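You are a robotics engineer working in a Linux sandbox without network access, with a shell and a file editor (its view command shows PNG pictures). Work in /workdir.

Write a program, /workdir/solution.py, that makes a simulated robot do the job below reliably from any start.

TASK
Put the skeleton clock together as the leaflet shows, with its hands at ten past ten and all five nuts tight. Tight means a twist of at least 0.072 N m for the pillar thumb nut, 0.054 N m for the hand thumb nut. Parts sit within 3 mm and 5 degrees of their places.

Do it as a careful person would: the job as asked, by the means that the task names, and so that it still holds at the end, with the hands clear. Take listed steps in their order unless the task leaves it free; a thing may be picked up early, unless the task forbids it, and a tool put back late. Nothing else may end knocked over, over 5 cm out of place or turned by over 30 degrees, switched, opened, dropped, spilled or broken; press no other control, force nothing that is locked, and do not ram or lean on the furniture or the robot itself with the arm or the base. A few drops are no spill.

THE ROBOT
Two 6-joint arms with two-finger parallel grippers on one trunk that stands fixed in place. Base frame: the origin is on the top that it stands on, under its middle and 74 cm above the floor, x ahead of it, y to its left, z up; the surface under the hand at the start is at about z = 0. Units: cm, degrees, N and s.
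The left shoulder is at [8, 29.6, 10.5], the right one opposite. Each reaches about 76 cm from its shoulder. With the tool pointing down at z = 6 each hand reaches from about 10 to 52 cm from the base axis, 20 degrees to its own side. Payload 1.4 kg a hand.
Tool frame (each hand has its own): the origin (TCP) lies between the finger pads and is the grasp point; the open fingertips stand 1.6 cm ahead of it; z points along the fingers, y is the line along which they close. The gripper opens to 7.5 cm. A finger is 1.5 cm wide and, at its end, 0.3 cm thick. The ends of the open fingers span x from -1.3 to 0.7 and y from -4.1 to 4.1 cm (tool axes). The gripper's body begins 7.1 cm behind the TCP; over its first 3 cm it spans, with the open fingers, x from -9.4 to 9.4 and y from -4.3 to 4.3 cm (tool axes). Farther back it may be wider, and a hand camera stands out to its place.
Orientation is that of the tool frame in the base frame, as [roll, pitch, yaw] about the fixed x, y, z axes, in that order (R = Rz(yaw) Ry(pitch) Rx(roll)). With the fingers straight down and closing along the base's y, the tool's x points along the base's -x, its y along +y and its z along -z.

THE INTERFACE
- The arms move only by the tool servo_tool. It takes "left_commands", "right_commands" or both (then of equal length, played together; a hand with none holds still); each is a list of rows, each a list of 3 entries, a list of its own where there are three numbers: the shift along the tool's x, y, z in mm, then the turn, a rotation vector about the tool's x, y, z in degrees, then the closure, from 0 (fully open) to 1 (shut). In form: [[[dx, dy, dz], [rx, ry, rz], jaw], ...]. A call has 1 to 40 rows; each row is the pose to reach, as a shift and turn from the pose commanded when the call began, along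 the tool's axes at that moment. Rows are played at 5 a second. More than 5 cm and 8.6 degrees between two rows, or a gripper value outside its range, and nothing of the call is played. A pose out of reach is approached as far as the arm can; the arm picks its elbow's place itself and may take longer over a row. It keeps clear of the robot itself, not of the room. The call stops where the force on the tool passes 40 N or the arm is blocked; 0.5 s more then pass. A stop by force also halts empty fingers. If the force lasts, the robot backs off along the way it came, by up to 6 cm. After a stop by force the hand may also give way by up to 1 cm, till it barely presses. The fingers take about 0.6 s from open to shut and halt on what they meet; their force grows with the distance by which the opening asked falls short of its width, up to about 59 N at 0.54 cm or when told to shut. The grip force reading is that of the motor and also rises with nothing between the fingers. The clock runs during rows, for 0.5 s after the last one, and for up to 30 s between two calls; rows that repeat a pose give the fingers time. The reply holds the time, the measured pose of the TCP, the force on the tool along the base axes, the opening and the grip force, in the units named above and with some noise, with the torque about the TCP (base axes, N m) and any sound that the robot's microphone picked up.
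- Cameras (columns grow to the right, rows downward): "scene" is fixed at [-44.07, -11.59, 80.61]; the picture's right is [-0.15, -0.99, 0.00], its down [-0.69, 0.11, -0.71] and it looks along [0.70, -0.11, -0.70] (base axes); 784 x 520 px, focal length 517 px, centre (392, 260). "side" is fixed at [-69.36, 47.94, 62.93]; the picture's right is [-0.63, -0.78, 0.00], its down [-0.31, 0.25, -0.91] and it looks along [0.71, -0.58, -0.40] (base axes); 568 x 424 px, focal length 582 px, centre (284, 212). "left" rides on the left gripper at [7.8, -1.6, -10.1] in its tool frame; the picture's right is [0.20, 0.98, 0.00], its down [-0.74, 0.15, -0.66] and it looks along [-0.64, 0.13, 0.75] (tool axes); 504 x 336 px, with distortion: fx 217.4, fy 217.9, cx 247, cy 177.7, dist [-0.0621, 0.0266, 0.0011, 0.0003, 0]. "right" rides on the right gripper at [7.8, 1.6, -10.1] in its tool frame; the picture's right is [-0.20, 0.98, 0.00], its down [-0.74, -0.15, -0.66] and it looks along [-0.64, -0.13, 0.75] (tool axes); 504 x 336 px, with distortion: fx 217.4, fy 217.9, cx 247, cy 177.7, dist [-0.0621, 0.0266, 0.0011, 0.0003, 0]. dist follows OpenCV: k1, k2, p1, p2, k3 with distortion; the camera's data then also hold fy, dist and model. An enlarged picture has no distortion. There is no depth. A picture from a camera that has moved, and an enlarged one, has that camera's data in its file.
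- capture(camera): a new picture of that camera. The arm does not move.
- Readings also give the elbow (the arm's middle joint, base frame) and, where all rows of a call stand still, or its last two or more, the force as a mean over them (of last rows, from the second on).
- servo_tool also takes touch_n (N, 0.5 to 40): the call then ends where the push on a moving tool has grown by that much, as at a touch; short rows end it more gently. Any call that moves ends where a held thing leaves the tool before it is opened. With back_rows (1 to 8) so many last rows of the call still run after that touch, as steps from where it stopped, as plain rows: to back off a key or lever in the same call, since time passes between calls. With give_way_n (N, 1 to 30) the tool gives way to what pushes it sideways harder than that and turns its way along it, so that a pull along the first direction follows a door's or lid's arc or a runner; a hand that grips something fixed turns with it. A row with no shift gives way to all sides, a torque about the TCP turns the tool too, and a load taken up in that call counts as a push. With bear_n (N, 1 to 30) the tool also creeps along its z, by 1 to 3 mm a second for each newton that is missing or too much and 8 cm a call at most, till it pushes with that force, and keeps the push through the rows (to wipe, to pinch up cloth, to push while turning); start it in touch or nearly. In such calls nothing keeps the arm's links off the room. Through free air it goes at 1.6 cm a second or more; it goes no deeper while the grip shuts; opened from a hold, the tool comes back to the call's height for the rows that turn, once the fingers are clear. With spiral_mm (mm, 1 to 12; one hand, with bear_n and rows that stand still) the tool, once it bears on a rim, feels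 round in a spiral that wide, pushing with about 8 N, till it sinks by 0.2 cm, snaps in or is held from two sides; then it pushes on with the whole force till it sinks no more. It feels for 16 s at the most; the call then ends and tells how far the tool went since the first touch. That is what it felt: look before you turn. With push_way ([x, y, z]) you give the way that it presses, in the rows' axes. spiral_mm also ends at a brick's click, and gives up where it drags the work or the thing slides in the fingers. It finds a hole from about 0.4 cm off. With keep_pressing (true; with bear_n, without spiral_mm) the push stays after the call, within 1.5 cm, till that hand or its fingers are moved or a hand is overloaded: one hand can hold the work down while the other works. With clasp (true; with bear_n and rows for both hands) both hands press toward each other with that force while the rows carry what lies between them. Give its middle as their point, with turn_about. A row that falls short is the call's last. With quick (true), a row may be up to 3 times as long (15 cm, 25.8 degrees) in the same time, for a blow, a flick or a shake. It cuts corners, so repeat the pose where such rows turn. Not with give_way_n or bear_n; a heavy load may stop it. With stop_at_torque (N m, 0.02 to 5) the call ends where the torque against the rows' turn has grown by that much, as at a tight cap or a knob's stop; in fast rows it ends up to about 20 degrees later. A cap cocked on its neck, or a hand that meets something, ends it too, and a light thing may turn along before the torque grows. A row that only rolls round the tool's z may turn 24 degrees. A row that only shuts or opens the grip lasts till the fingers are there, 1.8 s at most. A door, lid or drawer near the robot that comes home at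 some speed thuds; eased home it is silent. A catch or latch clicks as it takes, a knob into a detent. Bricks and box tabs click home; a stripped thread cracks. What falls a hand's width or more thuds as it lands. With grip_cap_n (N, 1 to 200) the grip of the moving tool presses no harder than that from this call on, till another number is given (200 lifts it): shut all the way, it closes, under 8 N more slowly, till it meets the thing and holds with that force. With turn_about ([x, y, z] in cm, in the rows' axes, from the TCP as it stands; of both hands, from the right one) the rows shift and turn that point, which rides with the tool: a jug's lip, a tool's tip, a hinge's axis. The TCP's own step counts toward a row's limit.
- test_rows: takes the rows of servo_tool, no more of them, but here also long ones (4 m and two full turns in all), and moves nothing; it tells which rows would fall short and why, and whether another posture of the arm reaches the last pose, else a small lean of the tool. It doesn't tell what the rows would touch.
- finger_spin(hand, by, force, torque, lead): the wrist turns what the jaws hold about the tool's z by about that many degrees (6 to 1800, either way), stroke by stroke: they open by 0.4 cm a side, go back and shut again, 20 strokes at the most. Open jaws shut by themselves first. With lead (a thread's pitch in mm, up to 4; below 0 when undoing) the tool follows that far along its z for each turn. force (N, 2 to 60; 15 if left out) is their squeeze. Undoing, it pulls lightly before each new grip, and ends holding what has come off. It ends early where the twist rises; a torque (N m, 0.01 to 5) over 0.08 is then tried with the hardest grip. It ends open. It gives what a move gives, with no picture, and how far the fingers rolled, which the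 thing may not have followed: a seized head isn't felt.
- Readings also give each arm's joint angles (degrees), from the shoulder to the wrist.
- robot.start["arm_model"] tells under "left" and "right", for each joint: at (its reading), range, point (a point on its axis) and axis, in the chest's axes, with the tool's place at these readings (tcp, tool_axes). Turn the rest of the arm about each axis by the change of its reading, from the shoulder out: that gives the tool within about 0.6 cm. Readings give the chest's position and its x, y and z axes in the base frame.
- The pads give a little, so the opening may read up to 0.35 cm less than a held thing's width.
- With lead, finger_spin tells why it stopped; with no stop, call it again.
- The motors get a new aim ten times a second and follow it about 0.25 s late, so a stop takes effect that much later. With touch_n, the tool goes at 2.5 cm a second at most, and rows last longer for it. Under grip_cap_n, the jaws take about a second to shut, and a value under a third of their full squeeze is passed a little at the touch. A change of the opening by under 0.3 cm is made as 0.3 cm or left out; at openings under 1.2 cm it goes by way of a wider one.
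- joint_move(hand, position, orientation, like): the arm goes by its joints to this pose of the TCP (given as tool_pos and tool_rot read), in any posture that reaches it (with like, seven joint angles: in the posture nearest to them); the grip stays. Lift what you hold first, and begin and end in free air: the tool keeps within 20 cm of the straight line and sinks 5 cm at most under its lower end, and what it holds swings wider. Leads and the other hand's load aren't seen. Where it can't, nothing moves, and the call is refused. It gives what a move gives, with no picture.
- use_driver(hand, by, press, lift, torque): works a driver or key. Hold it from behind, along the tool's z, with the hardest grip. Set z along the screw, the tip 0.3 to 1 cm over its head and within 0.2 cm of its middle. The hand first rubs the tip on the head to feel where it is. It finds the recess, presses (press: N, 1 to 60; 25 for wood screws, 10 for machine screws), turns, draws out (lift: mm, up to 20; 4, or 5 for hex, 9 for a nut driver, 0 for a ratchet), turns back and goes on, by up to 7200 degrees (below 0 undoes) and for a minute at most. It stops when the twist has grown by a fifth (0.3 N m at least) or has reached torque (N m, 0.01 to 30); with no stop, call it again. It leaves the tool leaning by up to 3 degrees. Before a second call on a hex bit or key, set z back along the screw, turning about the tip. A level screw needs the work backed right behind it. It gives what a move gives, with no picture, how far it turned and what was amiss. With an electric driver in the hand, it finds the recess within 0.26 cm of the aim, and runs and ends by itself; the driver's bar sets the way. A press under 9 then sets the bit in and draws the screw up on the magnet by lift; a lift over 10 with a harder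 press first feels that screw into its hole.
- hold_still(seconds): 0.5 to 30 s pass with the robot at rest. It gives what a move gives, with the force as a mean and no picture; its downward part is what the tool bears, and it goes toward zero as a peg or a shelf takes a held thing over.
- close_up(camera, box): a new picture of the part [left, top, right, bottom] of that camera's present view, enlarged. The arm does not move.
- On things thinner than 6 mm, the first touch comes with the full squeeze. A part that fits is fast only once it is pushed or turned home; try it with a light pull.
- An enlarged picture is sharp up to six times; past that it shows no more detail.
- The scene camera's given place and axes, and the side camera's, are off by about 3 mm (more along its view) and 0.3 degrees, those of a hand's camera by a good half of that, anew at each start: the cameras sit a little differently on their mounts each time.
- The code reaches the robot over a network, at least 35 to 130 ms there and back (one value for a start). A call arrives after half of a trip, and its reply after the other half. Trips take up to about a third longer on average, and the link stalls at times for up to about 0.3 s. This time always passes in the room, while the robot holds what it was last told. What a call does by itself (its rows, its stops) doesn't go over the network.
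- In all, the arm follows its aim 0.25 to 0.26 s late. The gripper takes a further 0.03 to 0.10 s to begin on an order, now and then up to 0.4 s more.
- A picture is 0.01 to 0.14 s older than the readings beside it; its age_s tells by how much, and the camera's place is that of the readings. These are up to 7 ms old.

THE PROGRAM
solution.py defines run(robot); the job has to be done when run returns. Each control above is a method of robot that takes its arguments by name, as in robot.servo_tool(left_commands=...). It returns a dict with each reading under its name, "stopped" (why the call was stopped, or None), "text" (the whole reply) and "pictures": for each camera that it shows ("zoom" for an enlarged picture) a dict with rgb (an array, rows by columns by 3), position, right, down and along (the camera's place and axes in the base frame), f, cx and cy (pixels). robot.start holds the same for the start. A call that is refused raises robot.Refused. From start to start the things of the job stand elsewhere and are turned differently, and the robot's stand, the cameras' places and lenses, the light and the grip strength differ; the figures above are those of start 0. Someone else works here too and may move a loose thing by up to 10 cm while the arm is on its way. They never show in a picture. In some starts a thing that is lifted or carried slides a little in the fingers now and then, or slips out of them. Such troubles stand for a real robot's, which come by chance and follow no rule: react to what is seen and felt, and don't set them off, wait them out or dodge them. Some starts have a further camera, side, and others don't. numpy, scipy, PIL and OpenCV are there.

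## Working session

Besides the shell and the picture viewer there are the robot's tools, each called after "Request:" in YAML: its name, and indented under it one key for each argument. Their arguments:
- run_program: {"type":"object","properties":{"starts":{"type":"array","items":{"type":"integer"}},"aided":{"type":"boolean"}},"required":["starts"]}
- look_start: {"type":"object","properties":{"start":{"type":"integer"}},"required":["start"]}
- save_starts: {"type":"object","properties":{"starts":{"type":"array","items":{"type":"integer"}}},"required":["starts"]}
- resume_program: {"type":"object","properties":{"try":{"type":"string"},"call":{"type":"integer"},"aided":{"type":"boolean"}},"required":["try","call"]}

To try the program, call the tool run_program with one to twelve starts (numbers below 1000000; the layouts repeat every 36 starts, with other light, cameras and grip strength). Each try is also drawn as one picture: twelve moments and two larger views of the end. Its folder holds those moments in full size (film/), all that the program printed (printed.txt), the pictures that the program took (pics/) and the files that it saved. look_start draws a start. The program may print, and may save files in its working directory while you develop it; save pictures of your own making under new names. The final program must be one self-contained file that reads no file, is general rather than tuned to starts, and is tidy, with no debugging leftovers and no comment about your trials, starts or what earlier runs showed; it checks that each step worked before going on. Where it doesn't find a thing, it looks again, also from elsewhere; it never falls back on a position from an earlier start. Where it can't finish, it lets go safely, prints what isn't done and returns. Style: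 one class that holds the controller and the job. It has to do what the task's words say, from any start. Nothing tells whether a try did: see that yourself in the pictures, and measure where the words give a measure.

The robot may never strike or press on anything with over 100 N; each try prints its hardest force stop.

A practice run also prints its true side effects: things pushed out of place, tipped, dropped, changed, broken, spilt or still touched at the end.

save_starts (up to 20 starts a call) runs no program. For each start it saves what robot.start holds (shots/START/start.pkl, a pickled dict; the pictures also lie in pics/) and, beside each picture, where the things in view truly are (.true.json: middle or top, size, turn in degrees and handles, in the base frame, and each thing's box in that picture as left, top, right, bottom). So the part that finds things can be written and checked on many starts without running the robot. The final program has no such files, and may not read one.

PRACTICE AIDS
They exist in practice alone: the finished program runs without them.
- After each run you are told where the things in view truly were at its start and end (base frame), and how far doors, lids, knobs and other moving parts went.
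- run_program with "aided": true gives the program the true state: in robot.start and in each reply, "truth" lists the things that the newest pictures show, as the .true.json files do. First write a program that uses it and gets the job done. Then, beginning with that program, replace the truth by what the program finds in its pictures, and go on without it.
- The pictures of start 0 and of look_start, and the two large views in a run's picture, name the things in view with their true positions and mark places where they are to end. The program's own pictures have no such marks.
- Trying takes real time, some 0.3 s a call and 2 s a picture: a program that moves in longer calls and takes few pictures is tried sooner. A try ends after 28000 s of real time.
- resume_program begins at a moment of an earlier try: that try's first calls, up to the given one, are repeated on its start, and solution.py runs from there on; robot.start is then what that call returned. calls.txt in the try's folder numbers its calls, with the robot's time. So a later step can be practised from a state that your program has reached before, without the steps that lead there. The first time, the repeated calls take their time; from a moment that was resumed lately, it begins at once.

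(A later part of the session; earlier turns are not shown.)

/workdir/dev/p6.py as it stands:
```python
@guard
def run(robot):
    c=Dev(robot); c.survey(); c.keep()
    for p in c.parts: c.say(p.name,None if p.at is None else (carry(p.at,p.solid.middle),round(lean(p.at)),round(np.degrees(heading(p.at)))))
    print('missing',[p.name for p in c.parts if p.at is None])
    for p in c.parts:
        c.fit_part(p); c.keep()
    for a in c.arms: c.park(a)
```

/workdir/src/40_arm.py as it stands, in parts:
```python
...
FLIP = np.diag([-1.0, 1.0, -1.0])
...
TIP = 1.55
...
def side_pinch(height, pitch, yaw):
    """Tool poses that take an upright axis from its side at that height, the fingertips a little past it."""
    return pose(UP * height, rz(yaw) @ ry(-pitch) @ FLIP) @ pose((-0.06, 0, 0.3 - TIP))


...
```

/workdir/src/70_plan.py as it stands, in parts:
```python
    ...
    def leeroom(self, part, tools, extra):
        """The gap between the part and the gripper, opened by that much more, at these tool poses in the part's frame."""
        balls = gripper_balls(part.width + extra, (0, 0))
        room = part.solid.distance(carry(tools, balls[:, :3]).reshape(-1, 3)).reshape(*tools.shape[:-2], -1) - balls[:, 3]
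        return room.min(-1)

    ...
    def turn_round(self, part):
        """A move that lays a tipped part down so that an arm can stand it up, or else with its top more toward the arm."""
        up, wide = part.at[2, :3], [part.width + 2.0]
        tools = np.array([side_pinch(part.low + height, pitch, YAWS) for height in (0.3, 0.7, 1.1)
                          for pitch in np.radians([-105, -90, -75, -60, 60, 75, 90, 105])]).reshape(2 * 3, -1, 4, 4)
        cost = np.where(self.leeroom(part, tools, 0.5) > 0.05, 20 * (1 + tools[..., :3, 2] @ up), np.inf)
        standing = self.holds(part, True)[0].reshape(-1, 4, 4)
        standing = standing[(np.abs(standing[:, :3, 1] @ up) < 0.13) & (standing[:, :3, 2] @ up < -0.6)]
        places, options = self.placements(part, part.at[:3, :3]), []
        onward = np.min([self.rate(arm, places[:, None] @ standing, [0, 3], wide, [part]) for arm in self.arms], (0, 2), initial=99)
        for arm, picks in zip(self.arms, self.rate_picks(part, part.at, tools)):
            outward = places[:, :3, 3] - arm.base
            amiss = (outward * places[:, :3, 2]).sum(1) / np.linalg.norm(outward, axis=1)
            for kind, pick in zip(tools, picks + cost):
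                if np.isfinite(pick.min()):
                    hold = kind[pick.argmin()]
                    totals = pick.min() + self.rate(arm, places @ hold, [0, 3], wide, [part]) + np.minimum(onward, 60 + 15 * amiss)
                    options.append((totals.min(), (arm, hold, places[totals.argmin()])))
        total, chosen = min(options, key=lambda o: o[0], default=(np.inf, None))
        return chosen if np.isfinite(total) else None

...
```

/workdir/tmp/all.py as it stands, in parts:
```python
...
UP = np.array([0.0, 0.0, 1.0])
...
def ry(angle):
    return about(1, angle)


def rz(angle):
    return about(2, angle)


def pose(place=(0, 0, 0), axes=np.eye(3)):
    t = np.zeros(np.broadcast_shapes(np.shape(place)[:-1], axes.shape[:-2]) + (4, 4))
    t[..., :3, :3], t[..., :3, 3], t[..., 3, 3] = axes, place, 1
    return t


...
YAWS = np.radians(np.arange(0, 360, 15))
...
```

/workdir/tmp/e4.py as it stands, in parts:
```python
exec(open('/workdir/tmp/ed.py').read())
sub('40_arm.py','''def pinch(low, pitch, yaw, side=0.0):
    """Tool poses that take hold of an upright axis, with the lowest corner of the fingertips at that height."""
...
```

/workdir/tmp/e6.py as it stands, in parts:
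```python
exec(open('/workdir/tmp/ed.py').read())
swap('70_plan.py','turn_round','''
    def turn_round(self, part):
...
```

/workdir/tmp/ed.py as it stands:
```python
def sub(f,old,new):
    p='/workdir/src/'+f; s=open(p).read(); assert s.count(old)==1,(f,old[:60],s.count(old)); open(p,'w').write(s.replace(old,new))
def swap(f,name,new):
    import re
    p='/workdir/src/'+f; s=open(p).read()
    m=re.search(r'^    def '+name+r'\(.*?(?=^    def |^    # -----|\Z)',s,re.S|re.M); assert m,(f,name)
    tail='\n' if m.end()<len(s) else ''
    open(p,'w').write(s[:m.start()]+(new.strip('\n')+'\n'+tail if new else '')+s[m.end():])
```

```bash
cd /workdir; cat > tmp/e7.py <<'EOF'
exec(open('/workdir/tmp/ed.py').read())
sub('40_arm.py','''    return pose(UP * height, rz(yaw) @ ry(-pitch) @ FLIP) @ pose((-0.06, 0, 0.3 - TIP))''','''    past = 0.33 - 0.45 * abs(np.cos(pitch))
    return pose(UP * height, rz(yaw) @ ry(-pitch) @ FLIP) @ pose((-0.06, 0, past - TIP))''')
sub('70_plan.py','''        tools = np.array([side_pinch(part.low + height, pitch, YAWS) for height in (0.3, 0.7, 1.1)
                          for pitch in np.radians([-105, -90, -75, -60, 60, 75, 90, 105])]).reshape(2 * 3, -1, 4, 4)
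        cost = np.where(self.leeroom(part, tools, 0.5) > 0.05, 20 * (1 + tools[..., :3, 2] @ up), np.inf)''','''        tools = np.array([side_pinch(part.low + height, side * pitch, YAWS) for height in (0.35, 0.75) for side in (1, -1)
                          for pitch in np.radians(np.arange(50, 131, 10))]).reshape(2 * 2, -1, 4, 4)
        cost = np.where(self.leeroom(part, tools, 0.5) > 0.05, 10 * (1 + tools[..., :3, 2] @ up), np.inf)''')
EOF
python3 tmp/e7.py; (python3 tmp/l2.py 0 > tmp/pl0.txt 2>&1 &) ; python3 tmp/l2.py 1 > tmp/pl1.txt 2>&1; sleep 25; cat tmp/pl0.txt tmp/pl1.txt | grep -v "plan.*plan"
```

```text
6 cannon pinion [50.4  8.4 -0. ] [15, 32, 97]
   0 23 round l hold 120 world 23->23 [12. -5.] | round r hold 100 world 3->3 [ 28. -52.] | plan r hold 51 world 46->51 seat
   45 22 round l hold 110 world 13->13 [28. 17.] | round l hold 100 world 3->3 [22.  2.] | plan l hold 51 world 46->51 seat
   180 6 plan r hold 51 world 46->51 seat
   315 23 round l hold 120 world 23->23 [12. -5.] | round r hold 100 world 3->3 [ 28. -52.] | plan r hold 51 world 46->51 seat
5 escape wheel [53.5 27.4 -0. ] [15, 32, 73, 130]
   0 15 round l hold 90 world 17->17 [12.  8.] | plan r hold 25 world 48->25 seat
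   45 14 round l hold 90 world 17->17 [12.  8.] | plan r hold 25 world 48->25 seat
   315 14 round l hold 90 world 17->17 [12.  8.] | plan r hold 25 world 48->25 seat
4 pillar nut 1 [38.2  1.   0. ] [15, 32, 90, 180]
   0 16 round r hold 100 world 10->10 [ 12. -12.] | plan l hold 58 world 32->58 seat
   45 3 plan l hold 51 world 39->51 seat
   180 12 round l hold 90 world 0->0 [33. 21.] | plan l hold 44 world 46->44 seat
   315 4 plan r hold 51 world 39->51 seat
35 cannon pinion [20.4 36.4 -0. ] [15, 32, 97]
   0 14 round l hold 90 world 7->7 [12. 13.] | plan r hold 51 world 46->51 seat
   45 13 round l hold 100 world 3->3 [12.  7.] | plan r hold 51 world 46->51 seat
   180 12 round l hold 110 world 13->13 [12.  5.] | plan l hold 58 world 39->58 seat
   315 15 round l hold 100 world 3->3 [12.  7.] | plan r hold 51 world 46->51 seat
19 escape wheel [27.1 45.4 -0. ] [15, 32, 73, 130]
   180 2 plan l hold 25 world 48->25 seat
   315 2 plan l hold 32 world 41->32 seat
4 hand nut [ 40. -20.   0.] [15, 32, 90, 180]
   0 19 round r hold 90 world 0->0 [ 12. -12.] | plan l hold 44 world 46->44 seat
   45 18 round r hold 90 world 0->0 [ 12. -12.] | plan l hold 44 world 46->44 seat
   180 10 plan r hold 44 world 46->44 seat
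   315 22 round r hold 90 world 0->0 [ 12. -12.] | plan l hold 44 world 46->44 seat
```

```bash
cd /workdir && ls && wc -l src/*.py dev/harness.py dev/p6.py
```

```text
__pycache__
dev
pics
runs
shots
solution.py
src
start0
tmp
   116 src/10_geom.py
   415 src/20_vision.py
   138 src/30_shapes.py
   133 src/40_arm.py
   227 src/50_control.py
   199 src/60_look.py
   226 src/65_search.py
   133 src/70_plan.py
   317 src/80_job.py
    67 dev/harness.py
     8 dev/p6.py
  1979 total
```

```bash
cd /workdir && cat src/10_geom.py src/20_vision.py src/30_shapes.py
```

```text
from itertools import islice

import cv2
import numpy as np
from scipy.linalg import block_diag
from scipy.spatial import ConvexHull
from scipy.spatial.distance import cdist
from scipy.spatial.transform import Rotation

UP = np.array([0.0, 0.0, 1.0])


# ---------------------------------------------------------------- rigid motions (cm, radians)

def unit(v):
    v = np.asarray(v, float)
    return v / max(np.linalg.norm(v), 1e-12)


def spin(vector):
    return cv2.Rodrigues(np.asarray(vector, float))[0]


def turn_of(matrix):
    return Rotation.from_matrix(matrix[:3, :3]).as_rotvec()


def about(axis, angle):
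    """The turn about a coordinate axis; an array of angles gives an array of turns."""
    i, j = (axis + 1) % 3, (axis + 2) % 3
    turn = np.zeros(np.shape(angle) + (3, 3))
    turn[..., axis, axis] = 1
    turn[..., i, i] = turn[..., j, j] = np.cos(angle)
    turn[..., j, i], turn[..., i, j] = np.sin(angle), -np.sin(angle)
    return turn


def rx(angle):
    return about(0, angle)


def ry(angle):
    return about(1, angle)


def rz(angle):
    return about(2, angle)


def pose(place=(0, 0, 0), axes=np.eye(3)):
    t = np.zeros(np.broadcast_shapes(np.shape(place)[:-1], axes.shape[:-2]) + (4, 4))
    t[..., :3, :3], t[..., :3, 3], t[..., 3, 3] = axes, place, 1
    return t


def inverse(t):
    return np.linalg.inv(t)


def carry(t, points):
    moved = np.asarray(points, float) @ np.swapaxes(t[..., :3, :3], -1, -2)
    return moved + (t[..., None, :3, 3] if t.ndim > 2 and np.ndim(points) > 1 else t[..., :3, 3])


def shifted(t, by):
    return pose(t[..., :3, 3] + by, t[..., :3, :3])


def nudged(t, step):
    """The pose shifted by step[:3] and turned about its own origin by step[3:], in outer axes."""
    return pose(t[:3, 3] + step[:3], spin(step[3:]) @ t[:3, :3])


def gap(a, b):
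    """The step that nudges pose a into pose b."""
    return np.concatenate([b[:3, 3] - a[:3, 3], turn_of(b[:3, :3] @ a[:3, :3].T)])


def swing(a, b):
    """The least turn that takes direction a to direction b."""
    axis = np.cross(a, b)
    return spin(unit(axis) * np.arctan2(np.linalg.norm(axis), np.dot(a, b)))


def wrap(a):
    return (a + np.pi) % (2 * np.pi) - np.pi


def heading(t):
    flat = swing(t[:3, 2], UP) @ t[:3, 0]
    return np.arctan2(flat[1], flat[0])


def lean(t):
    return np.degrees(np.arccos(np.clip(t[2, 2], -1, 1)))


def lattice(x0, x1, y0, y1, step):
    return np.array([(x, y, 0.0) for x in np.arange(x0, x1, step) for y in np.arange(y0, y1, step)])


def skew(v):
    return np.array([[0, -v[2], v[1]], [v[2], 0, -v[0]], [-v[1], v[0], 0]])


def loose(across, height=None, tilt=0.0, turn=None):
    """A pose covariance from deviations in cm and degrees."""
    height, turn = across if height is None else height, tilt if turn is None else turn
    return np.diag(np.maximum([across, across, height, *np.radians([tilt, tilt, turn])], 1e-4) ** 2)


def passed_on(spread, pivot, at):
    """The covariance of pose `at`, given that of a frame `pivot` (in its own axes) to which it is tied."""
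    link = np.kron(np.eye(2), pivot[:3, :3])
    link[:3, 3:] = -skew(at[:3, 3] - pivot[:3, 3]) @ pivot[:3, :3]
    return link @ spread @ link.T


# ---------------------------------------------------------------- pictures and edge models

class View:
    """An undistorted picture with its camera; `frame` has the columns right, down, along."""

    def __init__(self, picture, frame=None):
        self.rgb = picture["rgb"]
        self.f = picture["f"]
        self.centre = np.array([picture["cx"], picture["cy"]]) - 0.5
        axes = np.array([picture["right"], picture["down"], picture["along"]], float).T
        self.told = pose(picture["position"], Rotation.from_matrix(axes).as_matrix())
        self.frame = self.told if frame is None else frame
        self.size = np.array(self.rgb.shape[1::-1])
        self.hidden = []
        self._tones, self._edges = {}, {}

    def slim(self):
        """Drop what was worked out from the picture, to keep it for later."""
        self._tones, self._edges = {}, {}
        return self

    def project(self, points):
        local = carry(inverse(self.frame), points)
        depth = np.maximum(local[..., 2:], 0.1)
        return local[..., :2] / depth * self.f + self.centre

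    def rays(self, pixels):
        flat = (np.asarray(pixels, float) - self.centre) / self.f
        return np.concatenate([flat, np.ones_like(flat[..., :1])], -1) @ self.frame[:3, :3].T

    def on_level(self, pixels, z=0.0):
        ray = self.rays(pixels)
        return self.frame[:3, 3] + ray * (z - self.frame[2, 3]) / np.minimum(ray[..., 2:], -1e-3)

    def scale(self, point):
        """Pixels to the cm at that point."""
        return self.f / max((point - self.frame[:3, 3]) @ self.frame[:3, 2], 1.0)

    def inside(self, pixels, border=3):
        return np.all((pixels > border) & (pixels < self.size - 1 - border), -1)

    def tones(self, blur=0.8):
        """Log brightness with stressed colour differences, which the light's strength hardly changes."""
        if blur not in self._tones:
            logs = np.log(cv2.GaussianBlur(self.rgb.astype(np.float32), (0, 0), blur) + 12)
            mix = np.array([[0.33, 0.34, 0.33], [1.0, -1.0, 0.0], [0.35, 0.35, -0.7]], np.float32)
            self._tones[blur] = cv2.transform(logs, mix)
        return self._tones[blur]

    def edges(self, shrink):
        """How clearly each pixel of the shrunk picture lies near an edge, for eight directions."""
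        if shrink not in self._edges:
            tones = cv2.resize(self.tones(), None, fx=1 / shrink, fy=1 / shrink, interpolation=cv2.INTER_AREA)
            gx, gy = cv2.Sobel(tones, -1, 1, 0) / 8, cv2.Sobel(tones, -1, 0, 1) / 8
            xx, yy, xy = (gx * gx).sum(2), (gy * gy).sum(2), (gx * gy).sum(2)
            matches = [((xx - yy) * np.cos(a) + 2 * xy * np.sin(a)) / (xx + yy + 0.03 ** 2) for a in np.arange(8) * np.pi / 4]
            self._edges[shrink] = [cv2.GaussianBlur(np.where(m > 0, m ** 3, 0.3 * m).astype(np.float32), (0, 0), 0.9) for m in matches]
        return self._edges[shrink]

    def busy(self):
        """The pixels that lie on a clear edge."""
        tones = self.tones(1.0)
        power = np.sqrt((cv2.Sobel(tones, -1, 1, 0) ** 2 + cv2.Sobel(tones, -1, 0, 1) ** 2).sum(2)) / 8
        return power > 0.03 + 2 * cv2.blur(np.minimum(power, 0.02), (41, 41))

    def sample(self, pixels, blur=0.8):
        grid = pixels.reshape(len(pixels), -1, 2).astype(np.float32)
        values = cv2.remap(self.tones(blur), grid, None, cv2.INTER_LINEAR, borderMode=cv2.BORDER_REPLICATE)
        return values.reshape(pixels.shape[:-1] + (3,))


def block(corners, stuff, lines=()):
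    """A convex body and those of its edges (start, end, sharpness) that show in pictures."""
    corners = np.array(corners, float)
    faces = np.unique(ConvexHull(corners).equations.round(5), axis=0)
    return corners, faces, stuff, [(np.array(a, float), np.array(b, float), w) for a, b, w in lines]


def slab(outline, bottom, top, stuff, edges="t"):
    lines = [((*a, z), (*b, z), 1.0 if letter in edges else 0.3)
             for letter, z in (("t", top), ("b", bottom)) if letter in edges.lower()
             for a, b in zip(outline, list(outline[1:]) + [outline[0]])]
    return block([(x, y, z) for x, y in outline for z in (bottom, top)], stuff, lines)


def bar(x0, x1, y0, y1, bottom, top, stuff, edges="t"):
    return slab([(x0, y0), (x1, y0), (x1, y1), (x0, y1)], bottom, top, stuff, edges)


class Solid:
    """A rigid thing made of upright tubes and convex blocks.

    A tube is (x, y, bottom, top, radius, bore, stuff, edges); `edges` names those that show in
    pictures: t(op rim), b(ottom rim), s(ides), h(ole); capitals stand for toothed or rounded rims.
    """

    def __init__(self, tubes=(), blocks=()):
        self.tubes, self.blocks = list(tubes), list(blocks)
        self.round = np.array([t[:6] for t in self.tubes], float).reshape(-1, 6)
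        ring = np.array([(np.cos(a), np.sin(a), 0) for a in np.arange(16) * np.pi / 8])
        self.pieces = [(np.vstack([ring * r + (x, y, lo), ring * r + (x, y, hi)]), stuff)
                       for x, y, lo, hi, r, _, stuff, _ in self.tubes] + [(b[0], b[2]) for b in self.blocks]
        self.corners = np.vstack([corners for corners, _ in self.pieces])
        self.middle = (self.corners.min(0) + self.corners.max(0)) / 2
        self.radius = np.linalg.norm(self.corners - self.middle, axis=1).max()
        self.turned = not self.blocks

    def stances(self, upright):
        """The ways in which the solid may stand upright, or else lean or lie on the table."""
        spins = [0] if self.turned else np.arange(24) * np.pi / 12
        if upright:
            return list(rz(np.array(spins)))
        hull = ConvexHull(self.corners)
        a, b, c = np.moveaxis(self.corners[hull.simplices], 1, 0)
        areas, normals = np.linalg.norm(np.cross(b - a, c - a), axis=1), hull.equations[:, :3]
        if self.turned:
            normals = np.stack([np.hypot(*normals.T[:2]), 0 * areas, normals[:, 2]], 1)
        downs = [-UP]
        for normal in normals[np.argsort(-areas)]:
            if max(np.dot(downs, normal)) < 0.98 and areas[normals @ normal > 0.99].sum() > 0.07 * areas.sum():
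                downs.append(normal)
        downs += [ry(-tilt) @ -UP for tilt in (0.27, 0.55) if self.turned]
        lying = [rx(np.pi) if down[2] > 0.999 else swing(down, -UP) for down in downs[1:]]
        return [rz(yaw) @ axes for axes in lying for yaw in np.arange(20) * np.pi / 10]

    def leeway(self, at, across, height):
        """How loosely a rough look tells the pose: things that stand or lie have a sure tilt, those that lean do not."""
        return loose(across, height, 6.0 if 6 < lean(at) < 45 else 1.0, 0.0 if self.turned and lean(at) < 6 else 6.0)

    def squared(self, at):
        """The same pose; a round solid that is tipped gets its y axis level."""
        if not self.turned or lean(at) < 6:
            return at
        return pose(at[:3, 3], rz(np.arctan2(at[1, 2], at[0, 2])) @ ry(np.radians(lean(at))))

    def outline(self, eye, spacing):
        """Edge points, their directions and their sharpness, for an eye in the solid's own frame."""
        points, ways, sharp = [], [], []

        def line(a, b, weight=1.0):
            length = np.linalg.norm(b - a)
            n = int(round(length / spacing))
            if n:
                points.append(a + np.outer((np.arange(n) + 0.5) / n, b - a))
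                ways.append(np.tile((b - a) / length, (n, 1)))
                sharp.append(np.full(n, weight))

        def circle(x, y, z, r, weight=1.0):
            n = max(int(2 * np.pi * r / spacing), 6)
            c, s = np.cos(np.arange(n) * 2 * np.pi / n), np.sin(np.arange(n) * 2 * np.pi / n)
            points.append(np.stack([x + r * c, y + r * s, np.full(n, z)], 1))
            ways.append(np.stack([-s, c, np.zeros(n)], 1))
            sharp.append(np.full(n, weight))

        for x, y, lo, hi, r, bore, _, edges in self.tubes:
            for letter, z in (("t", hi), ("b", lo)):
                if letter in edges.lower():
                    circle(x, y, z, r, 1.0 if letter in edges else 0.3)
                if "h" in edges and (letter == "t" or eye[2] < lo or hi - lo < bore):
                    circle(x, y, z, bore)
            away = np.hypot(eye[0] - x, eye[1] - y)
            if "s" in edges and away > r:
                for side in (-1, 1):
                    a = np.arctan2(eye[1] - y, eye[0] - x) + side * np.arccos(r / away)
                    foot = np.array([x + r * np.cos(a), y + r * np.sin(a), lo])
                    line(foot, foot + UP * (hi - lo))
        for _, _, _, lines in self.blocks:
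            for a, b, weight in lines:
                line(a, b, weight)
        return np.vstack(points), np.vstack(ways), np.concatenate(sharp)

    def hides(self, points, eye, slack=0.012):
        """Which points lie behind or inside the solid, seen from the eye (all in its own frame)."""
        ray = eye - points
        rise = np.where(np.abs(ray[:, 2]) < 1e-9, 1e-9, ray[:, 2])[:, None]

        def between(lo, hi):
            a, b = (lo + slack - points[:, 2:]) / rise, (hi - slack - points[:, 2:]) / rise
            return np.maximum(np.minimum(a, b), 0), np.minimum(np.maximum(a, b), 1)

        x, y, lo, hi, r, bore = self.round.T
        first, last = between(lo, hi)
        dx, dy = points[:, :1] - x, points[:, 1:2] - y
        aa = (ray[:, :1] ** 2 + ray[:, 1:2] ** 2) + 1e-12
        ab, bb = dx * ray[:, :1] + dy * ray[:, 1:2], dx * dx + dy * dy

        def off(t):
            return (aa * t + 2 * ab) * t + bb

        hit = ((first < last) & (off(np.clip(-ab / aa, first, last)) < (r - slack) ** 2)
               & (np.maximum(off(first), off(last)) >= np.maximum(bore + slack, 0) ** 2)).any(1)
        for _, faces, _, _ in self.blocks:
            speed = ray @ faces[:, :3].T
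            t = -(points @ faces[:, :3].T + faces[:, 3] + slack) / np.where(np.abs(speed) < 1e-9, 1e-9, speed)
            hit |= np.where(speed < -1e-9, t, 0).max(1) < np.where(speed >= -1e-9, t, 1).min(1)
        return hit

    def distance(self, points):
        """How far each point (in the solid's own frame) lies outside it."""
        x, y, lo, hi, r, bore = self.round.T
        out = np.hypot(points[:, :1] - x, points[:, 1:2] - y)
        out = np.maximum(out - r, np.where(bore > 2, bore - out, -1))
        over = np.maximum(lo - points[:, 2:], points[:, 2:] - hi)
        near = (np.hypot(np.maximum(out, 0), np.maximum(over, 0)) + np.minimum(np.maximum(out, over), 0))
        near = near.min(1, initial=99.0)
        for _, faces, _, _ in self.blocks:
            near = np.minimum(near, (points @ faces[:, :3].T + faces[:, 3]).max(1))
        return near


def passing(eye, points, centres):
    """How near the line of sight to each point passes each centre."""
    rays, off = points - eye, centres - eye
    lengths = np.linalg.norm(rays, axis=1)[:, None]
    along = rays @ off.T / lengths
    return np.sqrt(np.maximum((off ** 2).sum(1) - along ** 2, 0) + (along - np.clip(along, 0, lengths)) ** 2)


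def unhidden(eye, points, bodies, slack=0.012):
    """Which points the eye sees past these bodies (shape, pose); a negative slack makes the bodies bigger."""
    seen = np.ones(len(points), bool)
    for body, at in bodies:
        near = seen & (passing(eye, points, carry(at, body.middle)[None])[:, 0] < body.radius - slack)
        if near.any():
            back = inverse(at)
            seen[near] = ~body.hides(carry(back, points[near]), carry(back, eye), slack)
    return seen


class Balls:
    """A rough body made of spheres, in the base frame."""

    def __init__(self, centres, radii):
        self.centres, self.radii = centres, radii
        self.middle = centres.mean(0)
        self.radius = (np.linalg.norm(centres - self.middle, axis=1) + radii).max()

< truncated lines 356-418 >
... < 5 else 1.6
                place, clear = edge_peaks(view, pixels, normals, int(2.5 * sigma.max()) + 1, blur)
                lines.append((view, points, pixels, normals, sharp, sigma, place, clear))
        if not lines:
            return start, spread, 0.0
        for _ in range(4):
            known, pull, hits, total = prior.copy(), prior @ gap(at, mean), 0.0, 0.0
            for view, points, pixels, normals, sharp, sigma, place, clear in lines:
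                world = carry(at, points)
                now = view.project(world)
                miss = place - ((now - pixels) * normals).sum(1)[:, None]
                likely = clear * np.exp(-0.5 * (miss / sigma[:, None]) ** 2)
                weight = likely.sum(1)
                error = (likely * miss).sum(1) / (weight + 1e-9)
                depth = (world - view.frame[:3, 3]) @ view.frame[:3, 2]
                slope = np.column_stack([normals * view.f, -((now - view.centre) * normals).sum(1)])
                slope = slope / depth[:, None] @ view.frame[:3, :3].T
                slope = np.hstack([slope, np.cross(world - at[:3, 3], slope)])
                trust = sharp * weight / (weight + 0.25) / sigma ** 2 / 4
                known += slope.T @ (slope * trust[:, None])
                pull += slope.T @ (trust * error)
                hits += (sharp * (clear * np.exp(-0.5 * (miss / (1.6 * sigma[:, None])) ** 2)).max(1)).sum()
                total += sharp.sum()
            at, found = nudged(at, np.linalg.solve(known, pull)), hits / total
    return at, np.linalg.inv(known), found


def support(view, solid, at):
    """The share of the solid's edges that the picture shows, in the direction in which it shows fewest."""
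    _, pixels, normals, sharp = visible_edges(view, solid, at)
    if len(pixels) < 8:
        return 0.0
    sigma = np.maximum(np.where(sharp < 1, 0.08, 0.04) * view.scale(carry(at, solid.middle)), 1.1)
    place, clear = edge_peaks(view, pixels, normals, int(2.5 * sigma.max()))
    hits = (clear * np.exp(-0.5 * (place / sigma[:, None]) ** 2)).max(1)
    shown, due = ((normals.T * weights) @ normals for weights in (sharp * hits, sharp))
    return np.linalg.eigvals(np.linalg.solve(due + np.eye(2), shown)).real.min()


def exposed(view, solid, at):
    """The share of the solid that lies in the picture and isn't hidden by something else."""
    points = carry(at, solid.corners)
    return np.mean(view.inside(view.project(points)) & unhidden(view.frame[:3, 3], points, view.hidden))


def slide(view, solid, guesses, reach, keep=3, grain=0.12):
    """Slide each guess across the picture by up to `reach` cm; the best (score, pose), best first."""
    middle = carry(guesses[0], solid.middle)
    shrink = max(1.0, round(2 * grain * view.scale(middle)) / 2)
    span = int(reach * view.scale(middle) / shrink) + 1
    maps = [np.pad(m, span + 2) for m in view.edges(shrink)]
    found = []
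    for guess in guesses:
        _, pixels, normals, sharp = visible_edges(view, solid, guess, most=200)
        if len(pixels) < 8:
            continue
        cells = np.round((pixels + 0.5) / shrink - 0.5).astype(int) + 2
        kinds = np.round(np.arctan2(normals[:, 1], normals[:, 0]) / (np.pi / 8)).astype(int) % 8
        crowd = ((cdist(pixels, pixels) < 1.5 * shrink) & (np.abs(normals @ normals.T) > 0.9)).sum(1)
        weights = np.sqrt(sharp) / crowd
        score = np.zeros((2 * span + 1, 2 * span + 1), np.float32)
        for (u, v), kind, weight in zip(cells, kinds, weights / weights.sum()):
            score += np.float32(weight) * maps[kind][v:v + 2 * span + 1, u:u + 2 * span + 1]
        rows, columns = np.nonzero(score >= cv2.dilate(score, np.ones((5, 5))))
        centre = carry(guess, solid.middle)
        for i in np.argsort(-score[rows, columns])[:keep]:
            pixel = view.project(centre) + (np.array([columns[i], rows[i]]) - span) * shrink
            moved = view.frame[:3, 3] + view.rays(pixel) * ((centre - view.frame[:3, 3]) @ view.frame[:3, 2])
            found.append((float(score[rows[i], columns[i]]), shifted(guess, moved - centre)))
    return sorted(found, key=lambda f: -f[0])[:keep]


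def cover(view, bodies, shrink, grow=0.0):
    """Which pixels of the shrunk picture these bodies (shape, pose) fill, each grown by that many cm."""
    mask = np.zeros(np.ceil(view.size[::-1] / shrink).astype(int), np.uint8)
    for body, at in bodies:
        if isinstance(body, Balls):
            shapes = [(centre[None], radius) for centre, radius in zip(body.centres, body.radii)]
        else:
            shapes = [(carry(at, corners), 0.0) for corners, _ in body.pieces]
        for points, radius in shapes:
            depth = (points - view.frame[:3, 3]) @ view.frame[:3, 2]
            if depth.min() > radius + 1:
                hull = cv2.convexHull(np.clip(view.project(points) / shrink, -9000, 9000).round().astype(np.int32))
                cv2.fillConvexPoly(mask, hull, 1)
                cv2.polylines(mask, [np.vstack([hull, hull[:1]])], False, 1, int(2 * (radius + grow) * view.f / depth.mean() / shrink) + 1)
    return mask > 0


def hunt(views, face, places, yaws, keep):
    """Likely poses, well apart, of a big thing that isn't green and has this flat four-cornered face."""
    def on_face(u, v):
        return [np.array([(1 - a) * (1 - b), a * (1 - b), a * b, (1 - a) * b]) @ face for a, b in zip(u, v)]

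    def frame(margin):
        du, dv = margin / np.linalg.norm(face[1] - face[0]), margin / np.linalg.norm(face[3] - face[0])
        run, ends = np.tile(np.linspace(0.1, 0.9, 6), 2), np.repeat([0.0, 1.0], 6)
        return on_face(run, ends + dv * (2 * ends - 1)) + on_face(ends + du * (2 * ends - 1), run)

    points = np.array(frame(-1.5) + on_face([0.3, 0.7, 0.7, 0.3], [0.3, 0.3, 0.7, 0.7]) + frame(3.0))
    signs = np.repeat([1.0, -1.0], [28, 24])
    scores = np.zeros((len(yaws), len(places)))
    for view in views:
        redness = view.tones(1.5)[..., 1]
        foreign = np.clip((redness - np.percentile(redness, 20) - 0.17) / 0.05, -1, 1) * ~cover(view, view.hidden, 1, 1.0)
        for score, yaw in zip(scores, yaws):
            pixels = view.project(places[:, None] + points @ rz(yaw).T).astype(np.float32)
            score += cv2.remap(foreign.astype(np.float32), pixels, None, cv2.INTER_NEAREST) @ signs
    best, found = scores.max(0), []
    for _ in range(keep):
        i = best.argmax()
        found.append(pose(places[i], rz(yaws[scores[:, i].argmax()])))
        best[np.linalg.norm(places - places[i], axis=1) < 7] = -np.inf
    return found


# ---------------------------------------------------------------- the kit and its surroundings

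def tube(bottom, top, radius, stuff, edges, bore=0.0, at=(0.0, 0.0)):
    return (*at, bottom, top, radius, bore, stuff, edges)


def mirrored(half):
    return list(half) + [(-x, y) for x, y in reversed(half)]


def wheel(level, radius, inner, stuff, height, pinion):
    """A spoked wheel with a pinion on a steel tube that ends in a hub."""
    return Solid([tube(0, level, 0.49, "steel", "bs"), tube(pinion, pinion + 0.55, 0.66, "steel", "TB"),
                  tube(level, level + 0.18, radius, stuff, "TBh", inner),
                  tube(level - 0.05, height, 0.6, "steel", "tsh", 0.24)])


def clock_hand(collar, bore, neck, spade, tip):
    """A collar with a blade along y; neck, spade and tip are (half width, y) of the blade."""
    return Solid([tube(0, 0.8, collar, "black", "tbsh", bore)],
                 [slab(mirrored([(0.19, collar - 0.05), neck]), 0, 0.08, "black"),
                  slab(mirrored([neck, spade, tip]), 0, 0.08, "black")])


def thumb_nut(radius, height, stuff):
    return Solid([tube(0.07, height - 0.08, radius - 0.015, stuff, "TBs"), tube(0, height, radius - 0.08, stuff, "th", 0.28)])


PILLARS = [(-6.2, -4.2), (6.2, -4.2), (5.0, 4.2), (-5.0, 4.2)]
PINS = {"barrel": (-3.23, -0.79), "copper": (2.72, 1.31), "anchor": (-1.70, 3.33), "escape": (0.90, 3.33)}
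DIAL_PINS = [(-4.4, -1.4), (4.4, -1.4), (0.0, 4.3)]
MINUTE_PIN = (1.96, -1.4)
WASHER, PILLAR_TOP, PIN_TOP, STUD_TOP, ARBOR_TOP = 2.6, 7.1, 5.2, 8.3, 12.7

BOARD = Solid(
    [tube(2.45, PILLAR_TOP, 0.42, "brass", "tbs", at=p) for p in PILLARS]
    + [tube(PILLAR_TOP, STUD_TOP - 0.05, 0.21, "steel", "Tbs", at=p) for p in PILLARS]
    + [tube(2.45, WASHER, 0.51, "steel", "t", at=p) for p in [(0, 0), *PINS.values()]]
    + [tube(WASHER, PIN_TOP - 0.05, 0.2, "steel", "Tbs", at=p) for p in PINS.values()]
    + [tube(WASHER, ARBOR_TOP, 0.2, "steel", "Tbs")],
    [slab(mirrored([(6.97, -7.42), (8.92, -5.47), (8.92, 5.47), (6.97, 7.42)]), 0.4, 2.1, "wood", "TB"),
     slab(mirrored([(7.2, -5.2), (7.2, -2.0), (5.8, 5.4)]), 2.1, 2.45, "brass"),
     bar(-1.71, 1.71, -6.8, -5.77, 2.1, 2.15, "brass")])

BARREL = Solid([tube(0, 0.33, 2.77, "brass", "TB"), tube(0.33, 1.72, 2.29, "brass", "Tbs"),
                tube(1.72, 2.8, 0.6, "brass", "tbsh", 0.24)])
LARGE_WHEEL = wheel(2.12, 2.46, 1.97, "brass", 3.5, 0.0)
COPPER_WHEEL = wheel(2.62, 2.16, 1.67, "copper", 3.8, 2.0)
ESCAPE_WHEEL = wheel(3.12, 1.47, 1.07, "steel", 4.3, 2.5)
ANCHOR = Solid(
    [tube(0, 3.05, 0.49, "steel", "bs"), tube(3.05, 4.3, 0.6, "steel", "tsh", 0.24)],
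    [slab([(x, side * y) for x, y in outline], 3.11, 3.35, "blue", "tb") for side in (1, -1) for outline in
     ([(0.25, 0.6), (1.09, 1.64), (1.3, 1.31), (0.45, 0.27)], [(1.09, 1.64), (1.5, 1.64), (1.65, 1.25), (1.3, 1.31)])])
PLATE = Solid(
    [tube(0.3, 1.22, 0.69, "brass", "tbsh", 0.27), tube(0.3, 1.22, 0.44, "brass", "tbs", at=MINUTE_PIN),
     tube(1.22, 2.26, 0.2, "steel", "Ts", at=MINUTE_PIN)]
    + [tube(0.3, 1.17, 0.2, "steel", "Tbs", at=p) for p in DIAL_PINS]
    + [tube(0.29, 0.3, 0.3, "hole", "t", at=p) for p in PILLARS],
    [bar(-6.9, 6.9, -4.9, -3.5, 0.05, 0.29, "brass", "tB"), bar(-5.7, 5.7, 3.5, 4.9, 0.05, 0.29, "brass", "tB"),
     bar(-0.8, 0.8, -3.5, 3.5, 0.05, 0.29, "brass", "tB")]
    + [bar(side * x0, side * x1, y0, y1, 0.05, 0.29, "brass", "tB") for side in (1, -1)
       for x0, x1, y0, y1 in ((5.0, 5.7, -3.5, 3.5), (0.8, 5.0, -2.0, -0.8))])
CANNON = Solid([tube(0, 0.4, 0.73, "steel", "TB"), tube(0.4, 2.7, 0.43, "steel", "tbsh", 0.25)])
MINUTE_WHEEL = Solid([tube(0, 0.2, 1.79, "brass", "TBh", 1.265), tube(0, 1.3, 0.67, "steel", "Tsh", 0.24)])
HOUR_WHEEL = Solid([tube(0, 0.2, 1.86, "brass", "TBh", 1.36), tube(0, 1.4, 0.84, "brass", "tbs"),
                    tube(1.4, 2.2, 0.64, "brass", "Tsh", 0.45)])
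DIAL = Solid([tube(1.7, 2.48, 5.78, "brass", "Tbs", 3.4), tube(2.48, 2.5, 5.68, "paper", "th", 3.46)]
             + [tube(0, 1.7, 0.52, "brass", "bs", at=p) for p in DIAL_PINS],
             [block(bar(4, 5, 0, 1, 2, 2.4, "brass")[0], "brass",
                    [(rz(a) @ (5.25, y, 2.5), rz(a) @ (5.6, y, 2.5), 1.0) for a in np.arange(12) * np.pi / 6 for y in (-0.04, 0.04)])])
BOARD_WITH_DIAL = Solid(BOARD.tubes + [(x, y, lo + PILLAR_TOP + 0.22, hi + PILLAR_TOP + 0.22, *rest)
                                       for x, y, lo, hi, *rest in DIAL.tubes[:2]], BOARD.blocks)
HOUR_HAND = clock_hand(0.94, 0.67, (0.14, 2.59), (0.43, 2.91), (0.06, 3.89))
MINUTE_HAND = clock_hand(0.69, 0.24, (0.12, 3.72), (0.25, 4.0), (0.03, 5.41))
PILLAR_NUT = thumb_nut(0.8, 0.9, "brass")
HAND_NUT = thumb_nut(0.65, 1.0, "steel")

BOARD_FACE = np.array([(-8.5, -7, 2.1), (8.5, -7, 2.1), (8.5, 7, 2.1), (-8.5, 7, 2.1)])
PEG_FACE = np.array([(-11.5, -10.8, 1), (11.5, -10.8, 1), (11.5, 10.8, 1), (-11.5, 10.8, 1)])
LEAFLET_FACE = np.array([(-21.2, -9.65, 0.25), (21.2, -9.65, 0.25), (21.2, 5.5, 26.2), (-21.2, 5.5, 26.2)])
LEAFLET = Solid([], [block([*LEAFLET_FACE, *(LEAFLET_FACE + (0, 0.3, -0.2))], "paper",
                           [(LEAFLET_FACE[i - 1], LEAFLET_FACE[i], 1.0) for i in range(4)]),
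                     block([(x, y, z) for x in (-20, 20) for y, z in ((-9, 0), (10, 0), (5.6, 25))], "paper")])
PEG_BOARD = Solid([tube(1.0, 1.8, 0.15, "steel", "Ts", at=(7.6 * i, 7.2 * j)) for i in (-1, 0, 1) for j in (-1, 0, 1)],
                  [bar(-11.5, 11.5, -10.8, 10.8, 0, 1.0, "wood", "tB")])
REST_OF_BENCH = Solid([], [bar(-150, -72, -42, 12, 0, 8, "other"), bar(-150, -80, -10, 12, 0, 27, "other")])
ARM_BASE = Solid([tube(0, 20, 5.3, "robot", "")], [bar(-4, 4, -10.2, 10.2, 0, 0.6, "robot", "")])
CAMERA_POST = Balls(np.array([(0, 0, 1.0), (-11, 0, 66), *np.linspace((0, 0, 3), (-16, 0, 54), 20),
                              *np.linspace((-16, 0, 57), (-16, 0, 70), 5)]), np.array([6.5, 6] + [2.8] * 25))


class Thing:
    """A shape and the belief about where it is."""

    def __init__(self, name, solid):
        self.name, self.solid = name, solid
        self.at, self.spread, self.sure = None, None, True


class Part(Thing):
    """A part of the kit.

    `seat` is its place on the backboard, and `gates` are the heights above that at which it meets a
    pin or pipe. `hold` is the width where it is gripped and the lowest height for the fingertips.
    `bearing` is the turn about its pin that it needs, if any; `twist` is what makes a nut tight.
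    """

    def __init__(self, name, solid, place, level, tops, hold, bearing=None, twist=None):
        super().__init__(name, solid)
        self.seat = pose((*place, level), rz(np.radians(bearing or 0.0)))
        self.gates, (self.width, self.low) = [top - level for top in tops], hold
        self.keyed, self.twist = bearing is not None, twist
        self.seated, self.tight, self.near, self.likeness = False, False, None, 1.0
        self.points = solid.outline(np.array([30.0, 0, 30]), 1.0)[0]


def kit():
    """The parts in the leaflet's order."""
    plate, bush = PILLAR_TOP + 0.3, PILLAR_TOP + 1.22
    return [
        Part("barrel", BARREL, PINS["barrel"], WASHER, [PIN_TOP], (1.2, 1.8)),
        Part("large wheel", LARGE_WHEEL, (0, 0), WASHER, [ARBOR_TOP], (1.2, 2.35)),
        Part("copper wheel", COPPER_WHEEL, PINS["copper"], WASHER, [PIN_TOP], (1.2, 2.85)),
        Part("anchor", ANCHOR, PINS["anchor"], WASHER, [PIN_TOP], (1.2, 3.35), bearing=0),
        Part("escape wheel", ESCAPE_WHEEL, PINS["escape"], WASHER, [PIN_TOP], (1.2, 3.35)),
        Part("front plate", PLATE, (0, 0), PILLAR_TOP, [ARBOR_TOP, STUD_TOP], (1.4, 0.3), bearing=0),
        *[Part(f"pillar nut {i + 1}", PILLAR_NUT, place, plate, [STUD_TOP], (1.6, 0.05), twist=0.072)
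          for i, place in enumerate(PILLARS)],
        Part("minute wheel", MINUTE_WHEEL, MINUTE_PIN, bush, [PILLAR_TOP + 2.4], (1.2, 0.25)),
        Part("cannon pinion", CANNON, (0, 0), bush, [ARBOR_TOP], (0.86, 1.5)),
        Part("hour wheel", HOUR_WHEEL, (0, 0), bush + 0.5, [ARBOR_TOP, bush + 2.7], (1.7, 0.4)),
        Part("dial", DIAL, (0, 0), plate, [PILLAR_TOP + 1.3], (2.4, 1.4), bearing=0),
        Part("hour hand", HOUR_HAND, (0, 0), bush + 1.9, [ARBOR_TOP, bush + 2.7], (1.9, 0.05), bearing=55),
        Part("minute hand", MINUTE_HAND, (0, 0), bush + 2.7, [ARBOR_TOP], (1.4, 0.05), bearing=-60),
        Part("hand nut", HAND_NUT, (0, 0), bush + 3.5, [ARBOR_TOP], (1.3, 0.05), twist=0.054),
    ]
```

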